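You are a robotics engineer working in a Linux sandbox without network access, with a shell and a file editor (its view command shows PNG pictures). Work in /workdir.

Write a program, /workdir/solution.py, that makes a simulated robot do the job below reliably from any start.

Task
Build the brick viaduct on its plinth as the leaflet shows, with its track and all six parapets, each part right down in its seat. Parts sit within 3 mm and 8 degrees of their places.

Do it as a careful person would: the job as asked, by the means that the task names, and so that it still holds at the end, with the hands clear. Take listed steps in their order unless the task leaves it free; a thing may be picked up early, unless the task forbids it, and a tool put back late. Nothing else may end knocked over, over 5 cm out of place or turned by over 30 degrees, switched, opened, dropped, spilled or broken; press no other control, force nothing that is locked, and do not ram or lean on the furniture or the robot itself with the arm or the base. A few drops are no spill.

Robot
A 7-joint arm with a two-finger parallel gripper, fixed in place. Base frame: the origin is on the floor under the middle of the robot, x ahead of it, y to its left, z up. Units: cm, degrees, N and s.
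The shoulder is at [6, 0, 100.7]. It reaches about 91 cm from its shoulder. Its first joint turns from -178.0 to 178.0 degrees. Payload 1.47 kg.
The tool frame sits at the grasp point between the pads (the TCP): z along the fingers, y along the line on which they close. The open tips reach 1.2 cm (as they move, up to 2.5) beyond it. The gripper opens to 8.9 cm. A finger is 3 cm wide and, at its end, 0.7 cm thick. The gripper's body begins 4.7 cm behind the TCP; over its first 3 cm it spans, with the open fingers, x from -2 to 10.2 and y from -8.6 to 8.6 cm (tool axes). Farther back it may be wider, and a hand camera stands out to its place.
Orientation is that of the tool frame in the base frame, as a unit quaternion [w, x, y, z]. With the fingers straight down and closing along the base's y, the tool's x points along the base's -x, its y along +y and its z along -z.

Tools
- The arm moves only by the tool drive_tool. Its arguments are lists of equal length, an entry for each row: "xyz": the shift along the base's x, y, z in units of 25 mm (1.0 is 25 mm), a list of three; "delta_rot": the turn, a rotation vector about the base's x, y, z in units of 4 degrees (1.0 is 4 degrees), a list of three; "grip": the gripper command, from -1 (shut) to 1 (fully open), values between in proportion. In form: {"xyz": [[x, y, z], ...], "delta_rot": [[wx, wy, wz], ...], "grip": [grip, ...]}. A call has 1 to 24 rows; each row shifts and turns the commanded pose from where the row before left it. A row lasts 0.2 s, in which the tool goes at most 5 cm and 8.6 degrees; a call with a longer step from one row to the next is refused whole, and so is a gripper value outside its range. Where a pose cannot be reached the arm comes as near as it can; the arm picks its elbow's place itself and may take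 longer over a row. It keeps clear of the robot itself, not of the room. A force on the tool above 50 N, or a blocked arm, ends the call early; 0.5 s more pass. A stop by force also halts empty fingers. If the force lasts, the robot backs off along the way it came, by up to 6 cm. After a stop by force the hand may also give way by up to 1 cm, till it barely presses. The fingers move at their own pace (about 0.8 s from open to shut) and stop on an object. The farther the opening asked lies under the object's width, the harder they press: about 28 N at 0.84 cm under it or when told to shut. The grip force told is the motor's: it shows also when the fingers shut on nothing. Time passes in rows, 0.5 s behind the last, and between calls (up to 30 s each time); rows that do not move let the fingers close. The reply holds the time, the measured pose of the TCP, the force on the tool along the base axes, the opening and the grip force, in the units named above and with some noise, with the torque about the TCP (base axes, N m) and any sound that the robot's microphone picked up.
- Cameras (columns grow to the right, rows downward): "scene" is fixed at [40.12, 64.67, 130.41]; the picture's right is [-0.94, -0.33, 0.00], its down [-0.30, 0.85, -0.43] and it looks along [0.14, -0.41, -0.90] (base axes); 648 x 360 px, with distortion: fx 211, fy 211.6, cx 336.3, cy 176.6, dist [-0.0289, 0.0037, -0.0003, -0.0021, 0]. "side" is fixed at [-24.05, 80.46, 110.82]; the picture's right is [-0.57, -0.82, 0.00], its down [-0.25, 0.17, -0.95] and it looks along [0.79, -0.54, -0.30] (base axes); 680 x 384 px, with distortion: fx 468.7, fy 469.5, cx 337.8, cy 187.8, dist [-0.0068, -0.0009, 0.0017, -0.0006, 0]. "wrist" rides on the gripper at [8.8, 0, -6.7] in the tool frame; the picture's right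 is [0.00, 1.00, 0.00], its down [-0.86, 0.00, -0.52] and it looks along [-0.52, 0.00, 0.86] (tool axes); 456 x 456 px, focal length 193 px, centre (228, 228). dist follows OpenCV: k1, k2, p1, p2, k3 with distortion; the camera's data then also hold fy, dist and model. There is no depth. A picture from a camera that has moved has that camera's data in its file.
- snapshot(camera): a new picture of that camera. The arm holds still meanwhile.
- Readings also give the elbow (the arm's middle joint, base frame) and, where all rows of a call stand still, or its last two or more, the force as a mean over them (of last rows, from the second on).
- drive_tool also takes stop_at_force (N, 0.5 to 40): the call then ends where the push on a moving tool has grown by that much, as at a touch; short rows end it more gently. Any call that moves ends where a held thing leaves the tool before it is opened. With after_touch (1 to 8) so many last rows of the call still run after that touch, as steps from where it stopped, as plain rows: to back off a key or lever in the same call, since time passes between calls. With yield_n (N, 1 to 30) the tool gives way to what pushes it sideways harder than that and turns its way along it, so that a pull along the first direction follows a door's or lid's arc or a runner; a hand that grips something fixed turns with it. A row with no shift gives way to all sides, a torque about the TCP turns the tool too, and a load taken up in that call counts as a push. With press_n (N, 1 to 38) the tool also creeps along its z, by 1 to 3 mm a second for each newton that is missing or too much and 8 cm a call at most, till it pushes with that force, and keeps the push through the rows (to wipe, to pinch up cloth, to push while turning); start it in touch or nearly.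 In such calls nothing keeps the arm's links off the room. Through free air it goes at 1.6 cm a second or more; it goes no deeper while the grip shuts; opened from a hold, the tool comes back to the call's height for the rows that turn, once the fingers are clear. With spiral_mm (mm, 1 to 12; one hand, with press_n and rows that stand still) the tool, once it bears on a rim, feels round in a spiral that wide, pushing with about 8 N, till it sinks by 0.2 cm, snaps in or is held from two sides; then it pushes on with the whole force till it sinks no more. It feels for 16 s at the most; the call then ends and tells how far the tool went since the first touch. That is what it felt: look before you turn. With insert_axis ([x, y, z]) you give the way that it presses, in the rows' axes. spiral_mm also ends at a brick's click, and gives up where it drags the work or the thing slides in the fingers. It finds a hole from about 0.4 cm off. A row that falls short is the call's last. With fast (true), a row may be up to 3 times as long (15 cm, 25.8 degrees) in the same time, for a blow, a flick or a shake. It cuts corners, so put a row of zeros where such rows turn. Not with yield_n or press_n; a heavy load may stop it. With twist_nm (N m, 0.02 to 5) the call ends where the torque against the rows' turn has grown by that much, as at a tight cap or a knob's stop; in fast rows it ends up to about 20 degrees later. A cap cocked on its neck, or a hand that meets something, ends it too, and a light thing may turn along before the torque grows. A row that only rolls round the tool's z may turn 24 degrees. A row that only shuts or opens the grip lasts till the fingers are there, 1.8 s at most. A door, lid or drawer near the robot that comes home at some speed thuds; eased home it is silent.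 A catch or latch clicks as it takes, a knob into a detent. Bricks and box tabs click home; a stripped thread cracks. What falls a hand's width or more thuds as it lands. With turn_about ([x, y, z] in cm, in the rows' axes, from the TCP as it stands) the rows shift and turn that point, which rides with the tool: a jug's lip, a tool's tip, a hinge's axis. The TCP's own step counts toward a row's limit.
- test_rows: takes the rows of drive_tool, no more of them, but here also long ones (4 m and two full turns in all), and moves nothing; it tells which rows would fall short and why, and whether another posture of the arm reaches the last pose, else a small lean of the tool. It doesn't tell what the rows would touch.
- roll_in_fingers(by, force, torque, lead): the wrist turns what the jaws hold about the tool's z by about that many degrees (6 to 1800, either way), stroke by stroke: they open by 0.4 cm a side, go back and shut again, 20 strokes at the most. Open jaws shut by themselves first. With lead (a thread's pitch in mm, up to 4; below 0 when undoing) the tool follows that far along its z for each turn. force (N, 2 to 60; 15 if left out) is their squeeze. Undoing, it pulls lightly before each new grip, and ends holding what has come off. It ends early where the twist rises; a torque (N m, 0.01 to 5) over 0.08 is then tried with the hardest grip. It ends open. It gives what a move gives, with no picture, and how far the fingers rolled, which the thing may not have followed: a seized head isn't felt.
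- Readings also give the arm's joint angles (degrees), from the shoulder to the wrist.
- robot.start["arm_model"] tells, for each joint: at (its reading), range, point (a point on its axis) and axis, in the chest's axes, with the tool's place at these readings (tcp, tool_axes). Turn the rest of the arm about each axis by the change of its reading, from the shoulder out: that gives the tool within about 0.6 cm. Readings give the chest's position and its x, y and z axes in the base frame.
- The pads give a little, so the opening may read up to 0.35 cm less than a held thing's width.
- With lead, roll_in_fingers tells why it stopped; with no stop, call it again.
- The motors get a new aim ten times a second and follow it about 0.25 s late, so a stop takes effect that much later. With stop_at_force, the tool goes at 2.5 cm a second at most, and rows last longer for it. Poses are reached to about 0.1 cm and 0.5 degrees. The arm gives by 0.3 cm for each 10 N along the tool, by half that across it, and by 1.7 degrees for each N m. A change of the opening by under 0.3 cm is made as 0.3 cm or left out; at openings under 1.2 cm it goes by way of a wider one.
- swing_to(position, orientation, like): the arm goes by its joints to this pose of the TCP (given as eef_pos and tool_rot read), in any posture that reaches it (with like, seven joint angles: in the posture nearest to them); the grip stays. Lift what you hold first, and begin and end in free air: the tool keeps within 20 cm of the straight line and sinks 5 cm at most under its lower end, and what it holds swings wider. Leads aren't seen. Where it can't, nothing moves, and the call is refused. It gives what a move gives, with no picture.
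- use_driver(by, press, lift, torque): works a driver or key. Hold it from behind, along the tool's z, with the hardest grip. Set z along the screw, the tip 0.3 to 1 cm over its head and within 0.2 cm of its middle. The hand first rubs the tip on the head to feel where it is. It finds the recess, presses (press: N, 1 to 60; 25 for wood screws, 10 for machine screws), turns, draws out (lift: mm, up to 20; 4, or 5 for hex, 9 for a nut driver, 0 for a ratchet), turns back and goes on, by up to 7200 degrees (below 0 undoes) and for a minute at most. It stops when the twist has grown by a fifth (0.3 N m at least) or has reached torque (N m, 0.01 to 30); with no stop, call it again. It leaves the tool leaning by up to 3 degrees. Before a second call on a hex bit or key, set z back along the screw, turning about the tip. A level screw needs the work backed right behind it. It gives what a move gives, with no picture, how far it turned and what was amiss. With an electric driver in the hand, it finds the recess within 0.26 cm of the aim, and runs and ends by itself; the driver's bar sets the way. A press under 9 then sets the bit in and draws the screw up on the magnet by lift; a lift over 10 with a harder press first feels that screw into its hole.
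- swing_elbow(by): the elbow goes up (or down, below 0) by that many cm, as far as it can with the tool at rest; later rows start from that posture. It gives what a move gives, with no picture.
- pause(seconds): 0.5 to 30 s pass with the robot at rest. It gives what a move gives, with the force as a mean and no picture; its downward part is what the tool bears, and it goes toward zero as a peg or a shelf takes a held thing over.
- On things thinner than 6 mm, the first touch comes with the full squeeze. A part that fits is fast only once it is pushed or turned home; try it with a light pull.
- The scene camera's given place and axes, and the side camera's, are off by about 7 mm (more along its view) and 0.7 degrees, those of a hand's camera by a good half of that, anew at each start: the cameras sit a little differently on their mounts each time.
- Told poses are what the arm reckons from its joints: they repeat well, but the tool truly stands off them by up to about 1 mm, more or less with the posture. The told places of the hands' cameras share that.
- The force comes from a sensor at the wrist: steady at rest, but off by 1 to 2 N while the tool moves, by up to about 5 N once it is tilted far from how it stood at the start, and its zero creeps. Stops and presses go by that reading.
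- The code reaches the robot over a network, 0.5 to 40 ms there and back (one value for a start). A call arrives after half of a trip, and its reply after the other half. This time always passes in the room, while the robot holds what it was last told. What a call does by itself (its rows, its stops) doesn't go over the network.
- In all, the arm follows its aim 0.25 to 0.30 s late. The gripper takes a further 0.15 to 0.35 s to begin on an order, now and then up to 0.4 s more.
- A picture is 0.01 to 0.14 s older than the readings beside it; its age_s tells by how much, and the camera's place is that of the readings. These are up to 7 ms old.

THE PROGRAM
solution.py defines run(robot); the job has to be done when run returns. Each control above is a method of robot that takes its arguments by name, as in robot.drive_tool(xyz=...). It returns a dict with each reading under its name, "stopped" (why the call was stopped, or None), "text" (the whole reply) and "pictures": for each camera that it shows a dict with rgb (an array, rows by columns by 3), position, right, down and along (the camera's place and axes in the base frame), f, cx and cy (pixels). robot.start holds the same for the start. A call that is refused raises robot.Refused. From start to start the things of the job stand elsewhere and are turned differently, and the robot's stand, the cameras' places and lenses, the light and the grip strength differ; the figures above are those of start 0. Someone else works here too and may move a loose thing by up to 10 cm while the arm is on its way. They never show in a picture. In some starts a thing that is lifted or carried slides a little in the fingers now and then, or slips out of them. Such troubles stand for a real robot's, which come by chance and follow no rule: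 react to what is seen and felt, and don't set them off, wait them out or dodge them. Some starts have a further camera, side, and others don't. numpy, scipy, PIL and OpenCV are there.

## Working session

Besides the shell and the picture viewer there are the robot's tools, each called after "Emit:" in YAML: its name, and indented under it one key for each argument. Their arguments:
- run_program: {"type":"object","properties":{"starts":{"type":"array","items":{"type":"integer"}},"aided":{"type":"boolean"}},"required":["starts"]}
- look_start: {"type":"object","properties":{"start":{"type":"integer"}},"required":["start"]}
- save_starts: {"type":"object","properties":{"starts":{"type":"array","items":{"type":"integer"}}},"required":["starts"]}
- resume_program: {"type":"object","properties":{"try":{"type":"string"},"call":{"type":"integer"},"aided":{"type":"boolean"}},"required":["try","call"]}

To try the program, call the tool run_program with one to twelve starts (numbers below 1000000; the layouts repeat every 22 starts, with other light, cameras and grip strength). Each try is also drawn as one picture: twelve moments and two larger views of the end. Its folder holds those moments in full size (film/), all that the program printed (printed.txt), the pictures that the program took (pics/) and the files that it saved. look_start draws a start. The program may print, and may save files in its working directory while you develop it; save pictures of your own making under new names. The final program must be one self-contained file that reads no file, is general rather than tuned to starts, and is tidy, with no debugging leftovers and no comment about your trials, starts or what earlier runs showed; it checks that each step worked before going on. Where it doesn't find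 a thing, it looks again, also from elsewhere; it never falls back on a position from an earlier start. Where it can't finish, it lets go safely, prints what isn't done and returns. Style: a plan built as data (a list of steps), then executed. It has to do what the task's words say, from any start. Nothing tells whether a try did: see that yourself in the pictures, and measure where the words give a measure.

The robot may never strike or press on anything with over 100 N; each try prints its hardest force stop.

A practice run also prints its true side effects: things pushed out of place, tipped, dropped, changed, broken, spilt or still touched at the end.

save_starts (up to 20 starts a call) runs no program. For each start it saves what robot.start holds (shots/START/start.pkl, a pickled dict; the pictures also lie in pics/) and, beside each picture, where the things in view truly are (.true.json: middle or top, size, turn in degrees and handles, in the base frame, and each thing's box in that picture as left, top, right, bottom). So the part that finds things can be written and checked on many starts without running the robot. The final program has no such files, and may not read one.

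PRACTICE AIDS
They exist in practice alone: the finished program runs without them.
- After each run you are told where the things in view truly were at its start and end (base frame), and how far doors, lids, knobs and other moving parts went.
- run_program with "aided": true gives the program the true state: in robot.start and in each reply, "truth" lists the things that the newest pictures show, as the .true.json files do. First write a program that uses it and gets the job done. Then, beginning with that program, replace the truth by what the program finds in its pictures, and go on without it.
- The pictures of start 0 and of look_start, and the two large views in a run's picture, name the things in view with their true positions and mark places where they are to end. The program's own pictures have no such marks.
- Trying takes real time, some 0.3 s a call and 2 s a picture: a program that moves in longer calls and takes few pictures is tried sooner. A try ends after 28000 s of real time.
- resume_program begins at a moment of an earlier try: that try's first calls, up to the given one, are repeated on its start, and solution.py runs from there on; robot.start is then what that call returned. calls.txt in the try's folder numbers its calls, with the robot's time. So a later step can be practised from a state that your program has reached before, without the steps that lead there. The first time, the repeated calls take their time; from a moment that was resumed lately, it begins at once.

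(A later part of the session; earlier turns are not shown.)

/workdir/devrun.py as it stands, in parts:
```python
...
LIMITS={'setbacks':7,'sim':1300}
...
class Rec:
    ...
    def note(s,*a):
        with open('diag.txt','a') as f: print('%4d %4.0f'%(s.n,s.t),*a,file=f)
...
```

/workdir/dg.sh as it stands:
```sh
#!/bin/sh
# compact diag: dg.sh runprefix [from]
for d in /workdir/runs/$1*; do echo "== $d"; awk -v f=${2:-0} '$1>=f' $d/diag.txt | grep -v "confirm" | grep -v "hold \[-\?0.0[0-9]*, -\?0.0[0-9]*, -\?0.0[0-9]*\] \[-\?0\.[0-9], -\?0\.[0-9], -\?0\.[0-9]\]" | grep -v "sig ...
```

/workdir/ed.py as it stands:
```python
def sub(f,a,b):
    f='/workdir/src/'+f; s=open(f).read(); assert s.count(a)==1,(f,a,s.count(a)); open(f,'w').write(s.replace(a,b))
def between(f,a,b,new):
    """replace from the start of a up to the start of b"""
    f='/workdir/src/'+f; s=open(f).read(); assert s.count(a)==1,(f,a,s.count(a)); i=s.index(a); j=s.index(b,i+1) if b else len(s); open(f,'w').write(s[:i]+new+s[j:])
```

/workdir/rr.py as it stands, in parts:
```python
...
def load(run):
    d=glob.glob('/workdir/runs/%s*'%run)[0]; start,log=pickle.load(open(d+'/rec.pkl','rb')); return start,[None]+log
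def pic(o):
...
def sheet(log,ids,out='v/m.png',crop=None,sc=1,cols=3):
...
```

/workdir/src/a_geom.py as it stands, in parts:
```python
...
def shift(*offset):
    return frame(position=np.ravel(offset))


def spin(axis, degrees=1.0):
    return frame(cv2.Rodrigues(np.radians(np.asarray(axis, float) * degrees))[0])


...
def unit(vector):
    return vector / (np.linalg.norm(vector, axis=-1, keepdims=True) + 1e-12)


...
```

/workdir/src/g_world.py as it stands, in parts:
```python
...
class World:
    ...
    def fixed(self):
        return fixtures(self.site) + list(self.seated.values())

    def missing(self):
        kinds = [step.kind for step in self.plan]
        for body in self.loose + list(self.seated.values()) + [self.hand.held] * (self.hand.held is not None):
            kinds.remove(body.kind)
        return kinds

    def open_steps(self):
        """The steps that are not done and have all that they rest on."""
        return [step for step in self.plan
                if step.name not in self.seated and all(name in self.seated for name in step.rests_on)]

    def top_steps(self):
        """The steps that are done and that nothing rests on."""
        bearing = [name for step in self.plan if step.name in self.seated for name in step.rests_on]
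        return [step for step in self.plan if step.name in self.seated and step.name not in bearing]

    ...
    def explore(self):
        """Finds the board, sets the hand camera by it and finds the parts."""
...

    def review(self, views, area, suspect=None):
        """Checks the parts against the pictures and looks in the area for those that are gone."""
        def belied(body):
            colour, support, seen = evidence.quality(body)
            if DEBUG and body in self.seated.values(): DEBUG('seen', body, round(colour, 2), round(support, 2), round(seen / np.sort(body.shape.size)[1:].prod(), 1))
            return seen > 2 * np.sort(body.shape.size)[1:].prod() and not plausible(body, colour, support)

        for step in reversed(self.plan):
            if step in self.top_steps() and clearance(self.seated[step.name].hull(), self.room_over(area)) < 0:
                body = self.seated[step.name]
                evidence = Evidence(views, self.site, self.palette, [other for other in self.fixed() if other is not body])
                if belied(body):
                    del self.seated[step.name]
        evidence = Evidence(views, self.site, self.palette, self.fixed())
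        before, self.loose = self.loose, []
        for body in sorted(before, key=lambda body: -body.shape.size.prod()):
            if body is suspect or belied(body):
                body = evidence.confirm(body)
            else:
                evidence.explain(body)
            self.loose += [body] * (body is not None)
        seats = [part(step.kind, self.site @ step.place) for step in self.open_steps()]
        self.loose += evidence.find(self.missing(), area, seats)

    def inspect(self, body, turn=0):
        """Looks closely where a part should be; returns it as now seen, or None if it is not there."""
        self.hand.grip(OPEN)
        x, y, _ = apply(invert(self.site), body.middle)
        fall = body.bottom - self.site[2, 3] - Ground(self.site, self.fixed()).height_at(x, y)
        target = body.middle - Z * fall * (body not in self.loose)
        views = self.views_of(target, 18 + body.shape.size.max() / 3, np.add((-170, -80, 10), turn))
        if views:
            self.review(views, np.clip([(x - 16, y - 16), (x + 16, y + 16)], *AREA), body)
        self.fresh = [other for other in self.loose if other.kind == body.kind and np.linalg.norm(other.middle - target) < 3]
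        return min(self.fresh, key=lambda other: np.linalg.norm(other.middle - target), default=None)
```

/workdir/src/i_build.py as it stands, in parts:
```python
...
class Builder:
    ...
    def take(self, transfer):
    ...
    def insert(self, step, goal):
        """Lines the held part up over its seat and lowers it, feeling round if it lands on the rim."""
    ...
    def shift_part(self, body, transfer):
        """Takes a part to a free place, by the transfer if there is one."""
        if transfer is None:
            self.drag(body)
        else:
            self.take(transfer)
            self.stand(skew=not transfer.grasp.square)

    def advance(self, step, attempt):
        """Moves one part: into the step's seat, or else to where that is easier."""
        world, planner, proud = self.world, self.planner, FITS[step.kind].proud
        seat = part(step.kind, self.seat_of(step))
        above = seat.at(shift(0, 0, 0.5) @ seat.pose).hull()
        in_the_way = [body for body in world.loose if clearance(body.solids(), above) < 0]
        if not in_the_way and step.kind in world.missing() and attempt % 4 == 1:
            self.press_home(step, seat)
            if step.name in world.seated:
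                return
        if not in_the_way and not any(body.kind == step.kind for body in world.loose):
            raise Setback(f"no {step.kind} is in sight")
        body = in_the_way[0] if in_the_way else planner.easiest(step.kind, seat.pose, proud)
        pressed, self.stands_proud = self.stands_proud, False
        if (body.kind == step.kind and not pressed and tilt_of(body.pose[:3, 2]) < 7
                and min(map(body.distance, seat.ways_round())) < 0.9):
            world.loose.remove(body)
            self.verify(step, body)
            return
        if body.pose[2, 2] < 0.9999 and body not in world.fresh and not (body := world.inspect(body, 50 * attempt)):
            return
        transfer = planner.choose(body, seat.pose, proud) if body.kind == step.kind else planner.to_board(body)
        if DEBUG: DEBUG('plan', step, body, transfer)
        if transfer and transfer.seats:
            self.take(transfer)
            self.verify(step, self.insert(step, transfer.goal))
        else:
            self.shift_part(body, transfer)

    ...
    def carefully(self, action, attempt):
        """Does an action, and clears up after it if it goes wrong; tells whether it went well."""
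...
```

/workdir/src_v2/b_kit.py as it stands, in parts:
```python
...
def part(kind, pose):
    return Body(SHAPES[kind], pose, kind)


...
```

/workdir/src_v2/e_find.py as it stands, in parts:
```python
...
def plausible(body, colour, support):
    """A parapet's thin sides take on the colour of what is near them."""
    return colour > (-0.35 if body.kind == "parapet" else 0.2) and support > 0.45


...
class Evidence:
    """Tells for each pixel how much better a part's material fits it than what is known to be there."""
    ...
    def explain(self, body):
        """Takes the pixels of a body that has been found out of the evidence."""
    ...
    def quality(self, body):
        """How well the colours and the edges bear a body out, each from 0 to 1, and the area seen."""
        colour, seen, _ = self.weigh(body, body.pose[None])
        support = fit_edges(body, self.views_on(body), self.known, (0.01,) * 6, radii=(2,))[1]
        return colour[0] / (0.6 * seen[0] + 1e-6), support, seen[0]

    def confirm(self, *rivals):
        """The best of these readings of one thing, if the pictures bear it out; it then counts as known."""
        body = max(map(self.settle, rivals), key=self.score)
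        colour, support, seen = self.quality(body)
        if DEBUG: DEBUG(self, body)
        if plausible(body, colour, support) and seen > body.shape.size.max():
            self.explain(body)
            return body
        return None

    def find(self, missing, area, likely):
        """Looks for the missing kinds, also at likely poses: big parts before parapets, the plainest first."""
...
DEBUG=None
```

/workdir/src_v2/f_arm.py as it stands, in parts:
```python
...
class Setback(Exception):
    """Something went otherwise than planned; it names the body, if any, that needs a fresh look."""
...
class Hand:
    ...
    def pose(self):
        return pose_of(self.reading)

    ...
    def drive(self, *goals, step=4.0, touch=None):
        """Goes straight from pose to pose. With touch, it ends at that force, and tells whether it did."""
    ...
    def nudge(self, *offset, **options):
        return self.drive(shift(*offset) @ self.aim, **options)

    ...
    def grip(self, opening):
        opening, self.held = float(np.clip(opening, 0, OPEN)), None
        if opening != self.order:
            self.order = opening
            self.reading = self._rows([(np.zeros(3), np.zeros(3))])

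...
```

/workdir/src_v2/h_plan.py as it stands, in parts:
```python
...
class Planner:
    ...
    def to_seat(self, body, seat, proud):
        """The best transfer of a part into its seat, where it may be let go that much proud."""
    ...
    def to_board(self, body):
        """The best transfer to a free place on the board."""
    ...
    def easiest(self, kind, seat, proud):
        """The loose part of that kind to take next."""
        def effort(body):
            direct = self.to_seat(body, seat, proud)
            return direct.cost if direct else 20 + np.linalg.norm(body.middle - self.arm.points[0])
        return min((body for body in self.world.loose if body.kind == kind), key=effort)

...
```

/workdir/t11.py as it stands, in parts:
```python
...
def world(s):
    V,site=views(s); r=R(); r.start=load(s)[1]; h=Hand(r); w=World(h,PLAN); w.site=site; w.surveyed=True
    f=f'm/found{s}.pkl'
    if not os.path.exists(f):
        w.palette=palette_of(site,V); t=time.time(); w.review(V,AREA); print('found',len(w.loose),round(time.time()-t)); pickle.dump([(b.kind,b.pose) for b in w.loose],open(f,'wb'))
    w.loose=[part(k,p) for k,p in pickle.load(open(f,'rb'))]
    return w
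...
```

```bash
cd /workdir; python - <<'E'
from ed import *
between('g_world.py','    def review(','    def inspect(','''    def check_seated(self, views):
        """Strikes off the seated parts that the pictures plainly do not bear out."""
        tops = {step.name: self.seated[step.name] for step in self.top_steps()}
        evidence = Evidence(views, self.site, self.palette, [body for body in self.fixed() if body not in tops.values()])
        evidence.known += tops.values()
        gone = [name for name, body in tops.items() if evidence.belies(body)]
        for name in gone:
            del self.seated[name]
        if gone:
            self.check_seated(views)

    def review(self, views, area, suspect=None):
        """Checks the parts against the pictures and looks in the area for those that are gone."""
        self.check_seated(views)
        evidence = Evidence(views, self.site, self.palette, self.fixed())
        before, self.loose = self.loose, []
        for body in sorted(before, key=lambda body: -body.shape.size.prod()):
            if body is suspect or evidence.belies(body):
                body = evidence.confirm(body)
            else:
                evidence.explain(body)
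            self.loose += [body] * (body is not None)
        seats = [part(step.kind, self.site @ step.place) for step in self.open_steps()]
        self.loose += evidence.find(self.missing(), area, seats)

''')
sub('e_find.py','''    def confirm(self''','''    def belies(self, body):
        """Whether the place of a body is in plain view, and the body is not there."""
        colour, support, seen = self.quality(body)
        if DEBUG: DEBUG('seen', body, round(colour, 2), round(support, 2), round(seen / np.sort(body.shape.size)[1:].prod(), 1))
        return seen > 2 * np.sort(body.shape.size)[1:].prod() and not plausible(body, colour, support)

    def confirm(self''')
sub('i_build.py',' and step.kind in world.missing() and attempt % 4 == 1:',' and step.kind in world.missing():')
E
sed -i 's/grep -v "confirm"/grep -v "confirm\\| seen "/' dg.sh
sh mk.sh
cat > exp1.py <<'E'
"""drop practice: pick parts, let them fall, then bring them to where they could be seated"""
import numpy as np
def main(via,rec,kinds,height=(6,14),limit=1100):
    b=via.Builder(rec); w=b.world; h=b.hand; P=b.planner; w.explore(); g=np.random.default_rng(int(abs(rec.start['eef_pos'][0]*100+rec.start['eef_pos'][1]*7)))
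    class Done(Exception): pass
    def right(step,body):
        for attempt in range(7):
            def act():
                c=[o for o in w.loose if o.kind==step.kind and not (o.pose[2,2]>0.99 and P.to_seat(o,w.site@step.place,0.25*(o.kind=='track')))]
                if not c:
                    if step.kind in w.missing(): raise via.Setback('no %s in sight'%step.kind)
                    raise Done()
                o=c[0]
                if o not in w.fresh and not (o:=w.inspect(o,50*attempt)): return
                t=P.to_board(o); via.DEBUG('plan',step,o,t); b.shift_part(o,t)
            try: b.carefully(act,attempt)
            except Done: rec.note('RIGHTED',step.kind,attempt); return True
        rec.note('NOT RIGHTED',step.kind); return False
    for kind in kinds:
        step=[s for s in via.PLAN if s.kind==kind][0]
        if any(o.kind==kind and o.pose[2,2]<0.99 for o in w.loose): right(step,None); continue
        if rec.t>limit: break
        def drop():
            o=P.easiest(kind,w.site@step.place,0); t=P.to_seat(o,w.site@step.place,0)
            b.take(t); up=g.uniform(*height); h.nudge(0,0,up)
            if g.random()<0.7:
                d=(w.site@via.shift(0,-3,0))[:3,3]-h.aim[:3,3]; d[2]=0; h.nudge(via.unit(d)*g.uniform(2,10))
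            h.drive(h.aim@via.spin(via.X,g.uniform(-30,30))@via.spin(via.Y,g.uniform(-15,15)))
            lost=h.load; h.grip(h.order+4); rec.note('DROP',kind,round(up)); raise via.Setback('dropped',lost)
        b.carefully(drop,0); right(step,None)
E
cat > solution.py <<'E'
import sys; sys.path.insert(0,'/workdir')
import devrun, exp1
devrun.LIMITS.update(setbacks=30,sim=1100)
def run(robot): devrun.run(robot,lambda via,rec: exp1.main(via,rec,['parapet','deck','track','pier','arch','parapet','abutment','parapet','deck','track'],limit=1000))
E
```

```text
(no output)
```

Emit:
run_program:
  starts: [1,4,7,12]
  aided: true

```text
start 1: the program ran to its end; ended at 1042 s after 672 calls; force stops 0; side effects: none; picture: runs/017_start1/film.png
truly, at the start (base frame, cm): viaduct abutment middle [34.6, 57.9, 81.6], turned -111.0 degrees; viaduct pier middle [30.4, 50.2, 80.6], turned -45.0 degrees; viaduct track middle [42.4, 19.8, 76.3], turned -45.0 degrees; viaduct abutment middle [45.2, 46.8, 81.6], turned 67.0 degrees; viaduct pier middle [20.7, 56.9, 76.4], turned 56.0 degrees; viaduct track middle [54.4, 7.8, 76.3], turned -45.0 degrees; viaduct arch middle [82.0, 11.3, 77.6], turned -45.0 degrees; deck slab middle [21.1, 45.9, 75.8], turned -57.0 degrees; parapet wall middle [65.5, -5.4, 76.4], turned -45.0 degrees; parapet wall middle [73.8, -13.7, 76.4], turned -45.0 degrees; viaduct arch middle [90.2, 3.2, 77.6], turned -45.0 degrees; deck slab middle [27.9, 36.4, 75.8], turned 45.0 degrees; parapet wall middle [68.3, -2.5, 76.4], turned -45.0 degrees; parapet wall middle [79.6, -10.8, 75.8], turned 141.0 degrees; viaduct arch middle [80.3, 1.1, 77.6], turned -45.0 degrees; deck slab middle [30.3, 26.4, 75.8], turned 28.0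 degrees
truly, at the end (base frame, cm): viaduct abutment middle [37.9, 54.3, 77.2], turned 78.0 degrees; viaduct pier middle [30.4, 50.2, 80.6], turned -45.0 degrees; viaduct track middle [42.4, 19.8, 76.3], turned -45.0 degrees; viaduct abutment middle [45.2, 46.8, 81.6], turned 67.0 degrees; viaduct pier middle [32.8, 45.0, 80.6], turned 45.0 degrees; viaduct track middle [49.6, 20.5, 75.6], turned -45.0 degrees; viaduct arch middle [82.0, 11.3, 77.6], turned -45.0 degrees; deck slab middle [21.1, 45.9, 75.8], turned -57.0 degrees; parapet wall middle [65.5, -5.4, 76.4], turned -45.0 degrees; parapet wall middle [73.8, -13.7, 76.4], turned -45.0 degrees; viaduct arch middle [90.2, 3.2, 77.6], turned -45.0 degrees; deck slab middle [30.2, 34.9, 75.8], turned 45.0 degrees; parapet wall middle [66.0, 2.7, 76.0], turned -45.0 degrees; parapet wall middle [52.2, 13.5, 75.5], turned 142.0 degrees; viaduct arch middle [82.2, -0.3, 77.6], turned -46.0 degrees; deck slab middle [30.3, 26.4, 75.8], turned 28.0 degrees
dropped
dropped
dropped
a arch can be neither grasped nor pushed
a arch can be neither grasped nor pushed
a arch can be neither grasped nor pushed
a arch can be neither grasped nor pushed
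a arch can be neither grasped nor pushed
a arch can be neither grasped nor pushed
a arch can be neither grasped nor pushed
dropped
dropped
calls 672 sim 1042 real 1041 cpu 97

start 4: the program ran to its end; ended at 1101 s after 686 calls; force stops 0; side effects: vd end0 is still touched; picture: runs/017_start4/film.png
truly, at the start (base frame, cm): viaduct abutment middle [23.5, 50.9, 81.6], turned 43.0 degrees; viaduct pier middle [37.5, 46.5, 80.6], turned -46.0 degrees; viaduct track middle [35.4, 19.8, 76.3], turned -45.0 degrees; viaduct abutment middle [33.5, 39.1, 81.6], turned -83.0 degrees; viaduct pier middle [31.6, 48.0, 80.6], turned -63.0 degrees; viaduct track middle [47.4, 7.8, 76.3], turned -45.0 degrees; viaduct arch middle [75.0, 11.3, 77.6], turned -45.0 degrees; deck slab middle [11.9, 46.7, 75.4], turned 41.0 degrees; parapet wall middle [58.4, -5.4, 76.4], turned -45.0 degrees; parapet wall middle [80.7, -10.8, 74.8], turned 42.0 degrees; viaduct arch middle [85.6, -0.7, 77.0], turned -25.0 degrees; deck slab middle [17.9, 39.2, 75.8], turned -32.0 degrees; parapet wall middle [61.2, -2.5, 76.4], turned -45.0 degrees; parapet wall middle [72.3, -21.0, 74.3], turned 177.0 degrees; viaduct arch middle [73.2, 1.1, 77.6], turned -45.0 degrees; deck slab middle [26.9, 30.4, 75.8], turned 45.0 degrees
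truly, at the end (base frame, cm): viaduct abutment middle [25.4, 48.9, 81.7], turned -89.0 degrees; viaduct pier middle [42.9, 43.5, 77.3], turned -143.0 degrees; viaduct track middle [35.4, 19.8, 76.3], turned -45.0 degrees; viaduct abutment middle [41.7, 32.9, 83.8], turned -77.0 degrees; viaduct pier middle [35.1, 43.4, 80.6], turned -83.0 degrees; viaduct track middle [53.0, 14.0, 75.6], turned -44.0 degrees; viaduct arch middle [75.0, 11.3, 77.6], turned -45.0 degrees; deck slab middle [7.9, 48.4, 74.6], turned 45.0 degrees; parapet wall middle [58.4, -5.4, 76.4], turned -45.0 degrees; parapet wall middle [80.7, -10.8, 74.8], turned 42.0 degrees; viaduct arch middle [81.7, 3.2, 77.6], turned -45.0 degrees; deck slab middle [17.9, 39.2, 75.8], turned -32.0 degrees; parapet wall middle [61.2, -2.5, 76.4], turned -45.0 degrees; parapet wall middle [45.6, 18.0, 76.0], turned 135.0 degrees; viaduct arch middle [73.2, 1.1, 77.6], turned -45.0 degrees; deck slab middle [26.9, 30.4, 75.8], turned 45.0 degrees
dropped
dropped
dropped
CAP
calls 687 sim 1101 real 1086 cpu 88

start 7: the program ran to its end; ended at 671 s after 422 calls; force stops 0; side effects: none; picture: runs/017_start7/film.png
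truly, at the start (base frame, cm): viaduct abutment middle [22.6, 70.7, 81.6], turned -45.0 degrees; viaduct pier middle [15.0, 62.9, 80.6], turned 144.0 degrees; viaduct track middle [28.3, 33.9, 76.3], turned -45.0 degrees; viaduct abutment middle [29.0, 53.1, 81.6], turned 142.0 degrees; viaduct pier middle [25.0, 64.0, 80.6], turned 158.0 degrees; viaduct track middle [40.3, 21.9, 76.3], turned -45.0 degrees; viaduct arch middle [67.9, 25.5, 77.6], turned -45.0 degrees; deck slab middle [6.2, 56.1, 75.8], turned -94.0 degrees; parapet wall middle [51.3, 8.8, 76.4], turned -45.0 degrees; parapet wall middle [67.6, -3.8, 74.8], turned 18.0 degrees; viaduct arch middle [85.6, 14.6, 76.4], turned 62.0 degrees; deck slab middle [13.8, 50.6, 75.8], turned 45.0 degrees; parapet wall middle [54.2, 11.6, 76.4], turned -45.0 degrees; parapet wall middle [62.5, 3.3, 76.4], turned -45.0 degrees; viaduct arch middle [60.1, 20.2, 77.6], turned 45.0 degrees; deck slab middle [19.8, 44.5, 75.8], turned 45.0 degrees
truly, at the end (base frame, cm): viaduct abutment middle [22.6, 70.7, 81.6], turned -45.0 degrees; viaduct pier middle [15.1, 66.9, 76.2], turned 120.0 degrees; viaduct track middle [33.1, 35.0, 75.6], turned -56.0 degrees; viaduct abutment middle [26.4, 30.3, 77.6], turned 165.0 degrees; viaduct pier middle [25.0, 64.0, 80.6], turned 158.0 degrees; viaduct track middle [40.3, 21.9, 76.3], turned -45.0 degrees; viaduct arch middle [65.2, 28.7, 77.6], turned -106.0 degrees; deck slab middle [7.9, 55.5, 75.8], turned -113.0 degrees; parapet wall middle [51.3, 8.8, 76.4], turned -45.0 degrees; parapet wall middle [67.6, -3.8, 74.8], turned 18.0 degrees; viaduct arch middle [49.1, 21.6, 77.6], turned 133.0 degrees; deck slab middle [13.7, 50.6, 75.8], turned 47.0 degrees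; parapet wall middle [54.2, 11.6, 76.4], turned -45.0 degrees; parapet wall middle [62.5, 3.3, 76.4], turned -45.0 degrees; viaduct arch middle [60.1, 20.2, 77.6], turned 46.0 degrees; deck slab middle [19.8, 44.5, 75.8], turned 45.0 degrees
a parapet has left the fingers
dropped
dropped
dropped
the hand fell short
the hand fell short
no pier in sight
the hand fell short
the hand fell short
no pier in sight
the hand fell short
the hand fell short
no pier in sight
the hand fell short
the hand fell short
no pier in sight
the hand fell short
the hand fell short
no pier in sight
the hand fell short
the hand fell short
no pier in sight
the hand fell short
the hand fell short
no pier in sight
the hand fell short
the hand fell short
dropped
dropped
dropped
CAP
calls 422 sim 671 real 593 cpu 59

start 12: the program ran to its end; ended at 1102 s after 660 calls; force stops 0; side effects: none; picture: runs/017_start12/film.png
truly, at the start (base frame, cm): viaduct abutment middle [39.0, 37.9, 81.6], turned -54.0 degrees; viaduct pier middle [32.5, 44.7, 80.6], turned -137.0 degrees; viaduct track middle [38.9, 16.3, 76.3], turned -45.0 degrees; viaduct abutment middle [38.9, 47.4, 81.6], turned -45.0 degrees; viaduct pier middle [45.5, 43.2, 80.6], turned -140.0 degrees; viaduct track middle [50.9, 4.2, 76.3], turned -45.0 degrees; viaduct arch middle [78.5, 7.8, 77.6], turned -45.0 degrees; deck slab middle [28.8, 50.7, 75.8], turned -139.0 degrees; parapet wall middle [61.9, -8.9, 76.4], turned -45.0 degrees; parapet wall middle [70.3, -17.3, 76.4], turned -45.0 degrees; viaduct arch middle [84.2, -2.2, 77.6], turned 130.0 degrees; deck slab middle [24.4, 32.9, 75.8], turned 45.0 degrees; parapet wall middle [64.8, -6.1, 76.4], turned -45.0 degrees; parapet wall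 middle [84.0, -14.5, 74.3], turned 64.0 degrees; viaduct arch middle [71.5, 3.2, 77.6], turned 106.0 degrees; deck slab middle [30.4, 26.9, 75.8], turned 45.0 degrees
truly, at the end (base frame, cm): viaduct abutment middle [39.0, 37.8, 81.6], turned -54.0 degrees; viaduct pier middle [29.3, 41.4, 80.6], turned 90.0 degrees; viaduct track middle [38.9, 16.3, 76.3], turned -45.0 degrees; viaduct abutment middle [54.0, 38.0, 78.3], turned 142.0 degrees; viaduct pier middle [45.9, 47.7, 76.2], turned 89.0 degrees; viaduct track middle [51.3, 5.5, 76.3], turned -45.0 degrees; viaduct arch middle [78.5, 7.8, 77.6], turned -45.0 degrees; deck slab middle [28.4, 51.0, 75.8], turned -142.0 degrees; parapet wall middle [61.9, -8.9, 76.4], turned -45.0 degrees; parapet wall middle [70.3, -17.3, 76.4], turned -45.0 degrees; viaduct arch middle [84.2, -2.2, 77.6], turned 130.0 degrees; deck slab middle [20.2, 36.4, 75.8], turned 45.0 degrees; parapet wall middle [64.8, -6.1, 76.4], turned -45.0 degrees; parapet wall middle [87.2, -17.0, 74.3], turned 66.0 degrees; viaduct arch middle [71.9, 0.2, 77.6], turned 106.0 degrees; deck slab middle [31.2, 24.3, 75.8], turned 52.0 degrees
dropped
dropped
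dropped
a arch is not where it was
dropped
no abutment in sight
no abutment in sight
no abutment in sight
no abutment in sight
no abutment in sight
no abutment in sight
CAP
calls 661 sim 1102 real 999 cpu 101
```

```bash
cd /workdir; ./dg.sh 017_start1/ 2>/dev/null; ./dg.sh 017_start4 | grep -v "^ *[0-9]* [0-9]* sight" | cut -c1-125
```

```text
== /workdir/runs/017_start1/__pycache__
== /workdir/runs/017_start1/calls.txt
== /workdir/runs/017_start1/diag.txt
== /workdir/runs/017_start1/film
== /workdir/runs/017_start1/film.png
== /workdir/runs/017_start1/pics
== /workdir/runs/017_start1/printed.txt
== /workdir/runs/017_start1/rec.pkl
== /workdir/runs/017_start1/solution.py
== /workdir/runs/017_start1/via_used.py
== /workdir/runs/017_start4
 44 103 PLAN far left parapet par(36.65,-11.02,0.29 y3 t90) None
 44 103 drag par(36.65,-11.02,0.29 y3 t90) [-25.5 -0. -0. ] 0
 66 143 PLAN far left parapet par(46.54,-18.21,-0.91 y42 t90) par(6.00,-9.50,4.39 y-90 t90) cost 8.2 w1.7 o3.5 t20>70 sq1
 72 155 gauge 0.03
 79 160 REFUSED swing_to it found no way there; nothing moved
 88 185 stand par(6.10,-9.43,4.38 y-7 t90) -0.0
 105 212 PLAN far left parapet par(16.39,-10.61,0.29 y-1 t90) par(15.00,-9.50,4.39 y0 t90) cost 8.2 w1.7 o3.5 t32>58 sq1
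 111 222 gauge 0.01
 118 227 REFUSED swing_to it found no way there; nothing moved
 125 244 stand par(15.07,-9.56,4.34 y149 t90) -0.05
 141 268 PLAN far left parapet par(6.18,-9.37,4.39 y-78 t90) par(-0.00,-9.50,0.85 y-0 t0) cost 5.5 w0.6 o2.4 t46>44 sq1
 153 282 REFUSED swing_to it found no way there; nothing moved
 160 298 stand par(0.03,-9.54,0.75 y-0 t0) -0.1
 175 317 PLAN far left parapet par(15.09,-9.62,4.39 y22 t90) par(15.00,-9.50,4.39 y-158 t90) cost 15.4 w0.6 o2.4 t46>46 sq1
 185 330 hold [-0.35,-0.02,0.05] [-0.1,-12.1,0.1] [0.82,0.87,0.83,0.84,0.87] 
 190 336 stand par(14.99,-9.49,4.60 y-176 t102) 0.13
 200 353 PLAN far left parapet par(14.70,-9.52,4.39 y106 t90) par(15.00,-9.50,4.39 y106 t90) cost 15.4 w0.6 o2.4 t46>46 sq1
 210 368 hold [0.07,-0.01,0.36] [-0.1,-8.4,0.1] [0.81,0.81,0.81,0.84,0.85] 
 215 375 stand par(15.02,-9.47,4.05 y-175 t98) -0.42
 225 391 PLAN far left parapet par(14.86,-9.55,4.39 y110 t90) par(15.00,-9.50,4.39 y110 t90) cost 15.4 w0.6 o2.4 t46>46 sq1
 236 407 hold [-0.18,-0.01,0.28] [-0.1,-12.5,0.2] [0.8,0.78,0.84,0.85,0.89] 
 238 409 REFUSED swing_to it found no way there; nothing moved
 245 424 stand par(15.00,-9.52,4.37 y-87 t103) -0.11
 255 443 NOT RIGHTED parapet
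 263 461 PLAN middle deck dec(-44.36,-12.96,-0.19 y90 t17) None
 263 461 drag dec(-44.36,-12.96,-0.19 y90 t17) [-4.5 -0. -0. ] 0
 287 505 PLAN middle deck dec(-45.65,-12.92,-0.34 y90 t12) None
 287 505 drag dec(-45.65,-12.92,-0.34 y90 t12) [-3.2 -3.2 -0. ] 0
 303 533 RIGHTED deck 2
 312 551 gauge 0.02
 319 559 DROP track 8
 319 559 !! dropped
 327 572 PLAN left track tra(3.15,-7.11,0.40 y1 t0) None
 327 572 drag tra(3.15,-7.11,0.40 y1 t0) [-1.5 -0. -0. ] 0
 341 591 PLAN left track tra(1.93,-7.03,0.40 y1 t0) None
 341 591 drag tra(1.93,-7.03,0.40 y1 t0) [ 1.4 -0.4 0. ] 0
 357 612 PLAN left track tra(3.06,-7.26,0.40 y1 t0) None
 357 612 drag tra(3.06,-7.26,0.40 y1 t0) [ 1.5 -0. 0. ] 0
 373 634 PLAN left track tra(4.21,-7.20,0.40 y1 t0) None
 373 634 drag tra(4.21,-7.20,0.40 y1 t0) [ 1.5 -0. 0. ] 0
 389 655 PLAN left track tra(5.55,-7.09,0.40 y1 t0) None
 389 655 drag tra(5.55,-7.09,0.40 y1 t0) [ 3. -0. 0.] 0
 405 677 PLAN left track tra(8.25,-7.00,0.40 y1 t0) None
 405 677 drag tra(8.25,-7.00,0.40 y1 t0) [ 1.4 -0.4 0. ] 0
 421 698 PLAN left track tra(9.20,-7.12,0.40 y1 t0) None
 421 698 drag tra(9.20,-7.12,0.40 y1 t0) [-1.5 -0. -0. ] 0
 437 720 NOT RIGHTED track
 450 737 DROP pier 7
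 450 737 !! dropped
 458 749 RIGHTED pier 0
 466 764 PLAN left arch arc(41.51,5.53,1.71 y20 t9) arc(36.00,5.50,2.40 y-0 t0) cost 3.2 w4.0 o5.8 t23>32 sq1
 481 784 stand arc(36.04,5.57,2.48 y-0 t0) 0.08
 490 794 RIGHTED arch 1
 496 803 PLAN far left parapet par(15.02,-9.90,4.39 y16 t90) par(9.00,-14.50,0.85 y-90 t0) cost 5.8 w0.6 o2.4 t46>44 sq1
 506 817 hold [0.01,-0.01,-0.2] [0.0,-6.3,-0.0] [0.81,0.89,0.86,0.86,0.86] 
 507 817 REFUSED swing_to it found no way there; nothing moved
 511 829 hold [0.15,-0.02,0.01] [0.0,0.0,-0.0] [1.26,1.17,1.16,1.15,0.93] 
 514 833 stand par(9.12,-14.46,1.41 y-90 t0) 0.56
 523 849 RIGHTED parapet 1
 537 869 DROP abutment 10
 537 869 !! dropped
 552 886 PLAN left abutment abu(-38.85,-1.90,6.45 y88 t0) abu(-36.00,-2.00,6.45 y90 t0) cost 1.1 w5.2 o7.0 t0>0 sq1
 567 906 stand abu(-35.97,-1.99,6.38 y90 t0) -0.07
 577 921 PLAN left abutment abu(-35.95,-1.88,6.45 y90 t0) abu(-36.00,-2.00,6.45 y-90 t0) cost 1.1 w5.2 o7.0 t0>0 sq1
 592 948 stand abu(-35.98,-1.95,6.45 y-45 t0) -0.0
 602 963 PLAN left abutment abu(-36.02,-1.88,6.45 y-45 t0) abu(-36.00,-2.00,6.45 y-90 t0) cost 1.1 w5.2 o7.0 t0>0 sq1
 618 986 stand abu(-35.98,-1.98,6.49 y-90 t0) 0.04
 628 1002 PLAN left abutment abu(-35.93,-1.89,6.45 y-90 t0) abu(-36.00,-2.00,6.45 y135 t0) cost 1.2 w5.2 o7.0 t0>0 sq1
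 643 1030 stand abu(-36.01,-1.95,6.45 y90 t0) 0.0
 653 1045 PLAN left abutment abu(-36.00,-1.82,6.45 y90 t0) abu(-36.00,-2.00,6.45 y-45 t0) cost 1.2 w5.2 o7.0 t0>0 sq1
 668 1072 stand abu(-35.98,-2.01,6.46 y-45 t0) 0.01
 678 1087 PLAN left abutment abu(-36.03,-1.92,6.45 y-45 t0) abu(-36.00,-2.00,6.45 y-90 t0) cost 1.2 w5.2 o7.0 t0>0 sq1
```

```bash
cd /workdir; cat > dg.sh <<'E'
#!/bin/sh
# compact diag: dg.sh run [from] [to]
for d in /workdir/runs/$1; do echo "== $d"; awk -v f=${2:-0} -v t=${3:-99999} '$1>=f && $1<=t' $d/diag.txt | grep -v "confirm\| seen \|REFUSED swing\| gauge -\?0.0" | grep -v "hold \[-\?0.0[0-9]*, -\?0.0[0-9]*, -\?0.0[0-9]*\] \[-\?0\.[0-9], -\?0\.[0-9], -\?0\.[0-9]\]" | grep -v "sight \[.*\] 0\.[5-9]" | sed 's/, /,/g; s/  */ /g; s/PLAN [a-z ]* \([a-z]*(\)/P \1/; s/\(\.[0-9]\)[0-9]\([, ]\)\(.*t[0-9]*)\)/\1\2\3/' | cut -c1-125; done
E
./dg.sh 017_start1 | awk '!s[substr($0,10)]++'; ./dg.sh 017_start7 0 330 | awk '!s[substr($0,10)]++';  ./dg.sh 017_start12 | awk '!s[substr($0,10)]++'
```

```text
== /workdir/runs/017_start1
 44 99 P par(39.4,-10.80,0.67 y6 t56) None
 44 99 drag par(39.4,-10.80,0.67 y6 t56) [-25.5 -0. -0. ] 20
 56 118 P par(39.4,-10.88,0.29 y3 t90) None
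 56 118 drag par(39.4,-10.88,0.29 y3 t90) [-27. -0. -0.] 20
 78 158 P par(44.8,-3.24,-0.16 y33 t94) par(-24.00,-2.00,4.39 y-135 t90) cost 7.1 w1.8 o3.6 t35>45 sq0
 89 172 hold [0.04,-0.04,0.2] [2.7,-2.8,3.3] [0.86,0.65,0.62,0.63,0.87,0.86,0.62] 
 96 184 stand par(-23.9,-1.96,4.26 y-141 t90) -0.13
 112 206 P par(14.2,-10.72,0.29 y-1 t90) par(6.00,-9.50,4.39 y-135 t90) cost 8.4 w1.7 o3.5 t20>70 sq1
 133 242 stand par(6.0,-9.46,4.38 y158 t90) -0.01
 149 260 P par(-23.8,-2.35,4.39 y-92 t90) par(-24.00,-2.00,0.85 y45 t0) cost 5.1 w0.6 o2.4 t46>44 sq1
 166 284 stand par(-24.0,-1.96,0.82 y-180 t0) -0.03
 187 314 P par(5.9,-9.47,4.39 y169 t90) par(6.00,-9.50,0.85 y0 t0) cost 4.7 w0.6 o2.4 t46>44 sq1
 198 328 hold [-0.05,-0.03,-0.1] [0.1,-9.2,-0.1] [0.86,0.9,0.89,0.89,0.96] e[-0.05,0.0,0.11] t90
 203 335 stand par(3.0,-9.49,4.52 y85 t99) 0.04
 213 353 P par(2.9,-9.45,4.39 y77 t90) par(3.00,-9.50,0.85 y0 t0) cost 4.8 w0.6 o2.4 t46>44 sq1
 230 379 stand par(3.0,-9.49,0.81 y-0 t0) -0.04
 239 389 NOT RIGHTED parapet
 250 404 DROP deck 9
 250 404 !! dropped
 259 418 RIGHTED deck 0
 273 442 DROP track 13
 282 455 P tra(3.3,-7.25,0.40 y-0 t0) None
 282 455 drag tra(3.3,-7.25,0.40 y-0 t0) [-1.5 -0. -0. ] 0
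 298 477 P tra(2.3,-7.17,0.40 y-0 t0) None
 298 477 drag tra(2.3,-7.17,0.40 y-0 t0) [ 3. -0. -0.] 0
 314 500 RIGHTED track 2
 322 519 P pie(-50.1,-4.61,1.25 y101 t90) pie(-33.00,-4.50,5.45 y45 t0) cost 4.2 w2.0 o3.8 t32>58 sq1
 339 545 stand pie(-33.0,-4.54,5.50 y90 t0) 0.05
 350 562 RIGHTED pier 1
 362 581 DROP arch 10
 379 602 P arc(37.0,6.47,2.40 y-0 t0) None
 379 602 !! a arch can be neither grasped nor pushed
 389 618 P arc(37.0,6.46,2.40 y-0 t0) None
 396 627 P arc(37.0,6.48,2.40 y-0 t0) None
 403 637 P arc(37.0,6.49,2.40 y-0 t0) None
 410 648 P arc(37.0,6.48,2.40 y0 t0) None
 435 689 NOT RIGHTED arch
 448 710 DROP parapet 8
 456 723 RIGHTED parapet 0
 469 741 DROP abutment 8
 483 766 P abu(-46.8,13.54,1.56 y-177 t94) abu(-36.00,5.50,2.69 y3 t94) cost 14.5 w4.9 o6.7 t8>8 sq1
 500 793 stand abu(-36.0,5.49,2.69 y-1 t95) -0.06
 510 812 P abu(-36.1,5.52,2.00 y87 t90) abu(-36.00,5.50,2.00 y87 t90) cost 14.5 w4.9 o6.7 t10>10 sq1
 528 836 stand abu(-35.9,5.55,2.03 y125 t90) -0.03
 538 851 P abu(-36.0,5.63,2.00 y135 t90) abu(-36.00,5.50,2.00 y135 t90) cost 14.5 w4.9 o6.7 t10>10 sq1
 555 874 stand abu(-35.9,5.51,2.02 y118 t90) -0.02
 565 889 P abu(-36.0,5.62,2.00 y127 t90) abu(-36.00,5.50,2.00 y127 t90) cost 14.4 w4.9 o6.7 t10>10 sq1
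 575 903 hold [-0.07,-0.01,0.18] [0.0,-0.5,-0.1] [0.89,0.4,0.38,0.95,0.74] e[0.06,-0.14,-0.18] t90
 582 914 stand abu(-36.0,5.47,1.85 y139 t89) -0.24
 592 928 P abu(-36.0,5.58,2.00 y130 t90) abu(-36.00,5.50,2.00 y130 t90) cost 14.4 w4.9 o6.7 t10>10 sq1
 610 954 stand abu(-36.0,5.48,2.05 y127 t90) 0.0
 620 969 P abu(-36.0,5.56,2.00 y130 t90) abu(-36.00,5.50,2.00 y130 t90) cost 14.4 w4.9 o6.7 t10>10 sq1
 637 992 stand abu(-36.0,5.54,2.00 y141 t90) -0.02
 647 1007 P abu(-36.0,5.61,2.00 y134 t90) abu(-36.00,5.50,2.00 y134 t90) cost 14.6 w4.9 o6.7 t10>10 sq1
 662 1027 stand abu(-35.9,5.51,2.03 y144 t90) 0.01
 672 1042 NOT RIGHTED abutment
== /workdir/runs/017_start7
 43 91 P par(45.8,-3.72,-0.24 y37 t96) par(33.00,-2.00,4.39 y-180 t90) cost 7.2 w1.9 o3.7 t15>67 sq0
 52 106 hold [-2.71,-0.52,3.45] [8.7,-7.0,0.1] [0.61,0.51,0.5,0.56,0.61,0.68,0.4] 
 54 109 STOP the held thing left the tool; the commanded pose is now the measured one
 54 109 !! a parapet has left the fingers
 69 131 P par(32.3,-1.78,0.29 y112 t90) par(33.00,-2.00,4.39 y-90 t90) cost 8.6 w1.7 o3.5 t20>70 sq1
 87 157 stand par(33.0,-2.03,4.41 y-35 t90) 0.01
 96 168 P par(32.9,-1.99,4.39 y162 t90) par(33.00,-2.00,0.85 y90 t0) cost 4.7 w0.6 o2.4 t46>44 sq1
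 109 184 hold [0.18,-0.01,0.11] [0.0,-12.0,-0.0] [0.88,0.8,0.84,0.89,0.98] 
 112 189 stand par(32.9,-2.02,4.18 y144 t90) -0.22
 122 210 RIGHTED parapet 3
 136 231 DROP deck 12
 136 231 !! dropped
 145 245 P dec(-37.5,-13.65,0.85 y114 t13) None
 145 245 drag dec(-37.5,-13.65,0.85 y114 t13) [-0.8 -1.3 0. ] 0
 163 283 RIGHTED deck 1
 179 309 DROP track 12
 187 320 RIGHTED track 0
 199 338 DROP pier 8
 200 339 !! the hand fell short
 202 341 !! no pier in sight
 223 360 NOT RIGHTED pier
 234 376 DROP arch 11
 277 434 P arc(45.7,11.26,1.20 y107 t0) arc(15.00,-9.50,2.40 y0 t0) cost 4.2 w4.3 o6.1 t25>25 sq0
 286 445 hold [-0.1,0.05,0.04] [-2.5,-0.8,0.6] [0.83,0.51,0.54,0.54,0.99,0.65,0.65] e[0.07,-0.07,-0.05] t0
 293 456 stand arc(14.9,-9.42,2.46 y180 t0) 0.06
 302 471 RIGHTED arch 1
 314 489 DROP parapet 10
 328 522 P par(32.5,2.18,0.29 y59 t90) par(36.00,3.00,0.29 y59 t90) cost 17.8 w1.7 o3.5 t0>0 sq1
== /workdir/runs/017_start12
 47 110 P par(45.0,-5.48,-0.91 y109 t90) None
 47 110 drag par(45.0,-5.48,-0.91 y109 t90) [4.3 1.2 0. ] 38
 63 134 P par(49.0,-4.02,-0.91 y111 t90) None
 63 134 drag par(49.0,-4.02,-0.91 y111 t90) [0.4 1.4 0. ] 38
 79 162 P par(49.5,-2.64,-0.91 y112 t90) None
 79 162 drag par(49.5,-2.64,-0.91 y112 t90) [ 0. -1.5 0. ] 38
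 95 189 P par(49.4,-4.21,-0.91 y111 t90) None
 95 189 drag par(49.4,-4.21,-0.91 y111 t90) [0. 1.5 0. ] 38
 111 216 P par(49.3,-2.83,-0.91 y111 t90) None
 111 216 drag par(49.3,-2.83,-0.91 y111 t90) [ 0. -1.5 0. ] 38
 127 244 P par(49.3,-4.45,-0.91 y111 t90) None
 127 244 drag par(49.3,-4.45,-0.91 y111 t90) [0. 1.5 0. ] 38
 143 270 P par(49.3,-3.08,-0.91 y111 t90) None
 143 270 drag par(49.3,-3.08,-0.91 y111 t90) [ 0. -1.5 0. ] 38
 159 297 NOT RIGHTED parapet
 172 319 DROP deck 14
 172 319 !! dropped
 188 340 P dec(-21.6,-13.21,0.60 y97 t0) None
 188 340 drag dec(-21.6,-13.21,0.60 y97 t0) [ 2.1 -2.1 0. ] 0
 213 388 P dec(-27.0,-11.60,0.60 y96 t0) dec(-36.00,-14.50,0.60 y135 t0) cost 2.8 w5.6 o6.3 t0>0 sq1
 231 411 stand dec(-36.0,-14.45,0.60 y90 t0) -0.0
 240 427 RIGHTED deck 2
 256 453 DROP track 13
 265 467 RIGHTED track 0
 278 485 DROP pier 13
 295 510 P pie(-33.9,-0.87,3.00 y92 t83) pie(-33.00,-2.00,5.45 y-45 t0) cost 3.9 w2.0 o3.8 t25>58 sq1
 313 540 stand pie(-33.0,-4.52,5.46 y-45 t0) 0.01
 323 550 RIGHTED pier 1
 327 559 sight [0.05,-0.14,0.0] 0.11 e[-2.26,1.75,0.03] t0
 327 559 !! a arch is not where it was
 336 573 RIGHTED arch 0
 342 582 P par(49.2,-4.58,-0.91 y111 t90) None
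 342 582 drag par(49.2,-4.58,-0.91 y111 t90) [0. 1.5 0. ] 38
 358 608 P par(49.3,-3.13,-0.91 y111 t90) None
 358 608 drag par(49.3,-3.13,-0.91 y111 t90) [ 0. -1.5 0. ] 38
 374 637 P par(49.3,-4.65,-0.91 y111 t90) None
 374 637 drag par(49.3,-4.65,-0.91 y111 t90) [0. 3. 0.] 38
 390 664 P par(49.5,-1.92,-0.91 y112 t90) None
 390 664 drag par(49.5,-1.92,-0.91 y112 t90) [ 0. -1.5 0. ] 38
 406 690 P par(49.4,-3.31,-0.91 y111 t90) None
 406 690 drag par(49.4,-3.31,-0.91 y111 t90) [ 0. -1.5 0. ] 38
 422 718 P par(49.3,-4.78,-0.91 y111 t90) None
 422 718 drag par(49.3,-4.78,-0.91 y111 t90) [0. 1.5 0. ] 38
 438 745 P par(49.3,-3.41,-0.91 y111 t90) None
 438 745 drag par(49.3,-3.41,-0.91 y111 t90) [ 0. -1.5 0. ] 38
 467 792 DROP abutment 14
 500 840 !! no abutment in sight
 607 1012 !! no abutment in sight
 657 1092 NOT RIGHTED abutment
```

```bash
cd /workdir; python rr.py 017_start7 196-204 | cut -c1-200; python - <<'E'
from rr import *
start,log=load('017_start7')
print(log[200][2]['text'][:900]); print(log[199][2]['joint angles'])
start,log=load('017_start1/'[:-1]+'')
E
python - <<'E'
import sys; sys.path.insert(0,'/workdir')
from rr import *
import rr,glob
start,log=pickle.load(open('runs/017_start1/rec.pkl','rb')); log=[None]+log
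s4=load('017_start4')[1]; s12=load('017_start12')[1]
sheet(log,[191,198,163],'v/a.png'); sheet(s12,[470,472,475],'v/b.png')
cv2.imwrite('v/m.png',np.vstack([cv2.imread('v/a.png'),cv2.imread('v/b.png')]))
print([t for t in log[198][2]['truth'] if 'parapet' in t['name']])
E
sed -i "s#d=glob.glob('/workdir/runs/%s\*'%run)\[0\]#d='/workdir/runs/'+run#" rr.py
```

```text
196 drive d[0.0, 0.0, 1.5] n4 g3.60 20 t334 [14.93, 63.0, 85.78] w 4.88 27.4 F [0.2, 0.5, -0.9]  
197 drive d[0.0, 0.0, 7.96] n2 g3.60  t335 [14.9, 62.92, 93.69] w 4.88 27.8 F [0.4, 0.5, -1.4]  
198 drive d[0.0, 0.0, 0.0] n3 g3.60  t337 [14.89, 62.96, 93.76] w 4.88 27.9 F [0.5, -0.2, -0.9]  
199 drive d[0.0, 0.0, 0.0] n1 g7.60  t338 [14.9, 62.96, 93.76] w 7.6 0.1 F [0.7, 0.1, 0.0]  
200 drive d[-0.51, 1.01, 3.84] n5 g7.60  t339 [14.81, 62.99, 94.05] w 7.6 0.0 F [0.4, -0.3, -0.1]  
201 drive d[-0.52, 1.01, 3.84] n5 g7.60  t340 [14.72, 62.96, 94.29] w 7.6 0.1 F [0.6, -0.1, -0.5]  
202 drive d[-0.52, 1.01, 3.84] n5 g7.60  t341 [14.73, 62.9, 94.56] w 7.6 0.0 F [0.2, -0.3, -0.2]  
203 drive d[-0.52, 1.01, 3.84] n5 g7.60  t342 [14.73, 62.89, 94.78] w 7.6 0.0 F [0.6, 0.2, -0.6]  
204 drive d[-0.51, 1.0, 3.84] n5 g7.60  t343 [14.65, 62.78, 94.94] w 7.6 0.1 F [0.4, 0.0, -0.7]  

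t: 339.0
eef_pos: [14.81, 62.99, 94.05]
tool_rot: [0.102, 0.945, -0.295, 0.1]
wrist_force: [0.4, -0.3, -0.1]
ft_torque: [0.05, 0.07, -0.01]
width: 7.6
grip_force: 0.0
joint angles: [86.3, 63.8, -3.4, 21.4, -6.0, 108.6, 117.9]
elbow: [8.2, 28.5, 108.89]
out of reach, approached as far as the arm can: row 1 (row 1: the arm is stretched; short by 0.4 cm and 0.0 degrees)
joints allow a turn about the tool's z of: [60.0, -300.0]
chest position: [0.0, 0.01, 100.72]
chest axes: [[1.0, 0.0, 0.0], [0.0, 1.0, 0.0], [0.0, 0.0, 1.0]]
[86.2, 60.2, -2.6, 28.6, -6.7, 105.2, 118.4]
[{'name': 'parapet wall', 'centre': [65.5, -5.4, 76.4], 'size': [8.8, 0.6, 1.7], 'yaw': -45.0, 'tilt': 0, 'foot_top_z': [75.5, 77.2]}, {'name': 'parapet wall', 'centre': [73.8, -13.7, 76.4], 'size': [8.8, 0.6, 1.7], 'yaw': -45.0, 'tilt': 0, 'foot_top_z': [75.5, 77.2]}, {'name': 'parapet wall', 'centre': [68.3, -2.5, 76.4], 'size': [8.8, 0.6, 1.7], 'yaw': -45.0, 'tilt': 0, 'foot_top_z': [75.5, 77.2]}, {'name': 'parapet wall', 'centre': [56.9, 13.8, 83.1], 'size': [8.8, 0.6, 1.7], 'yaw': 151.0, 'tilt': 90, 'foot_top_z': [78.7, 87.5]}]
```

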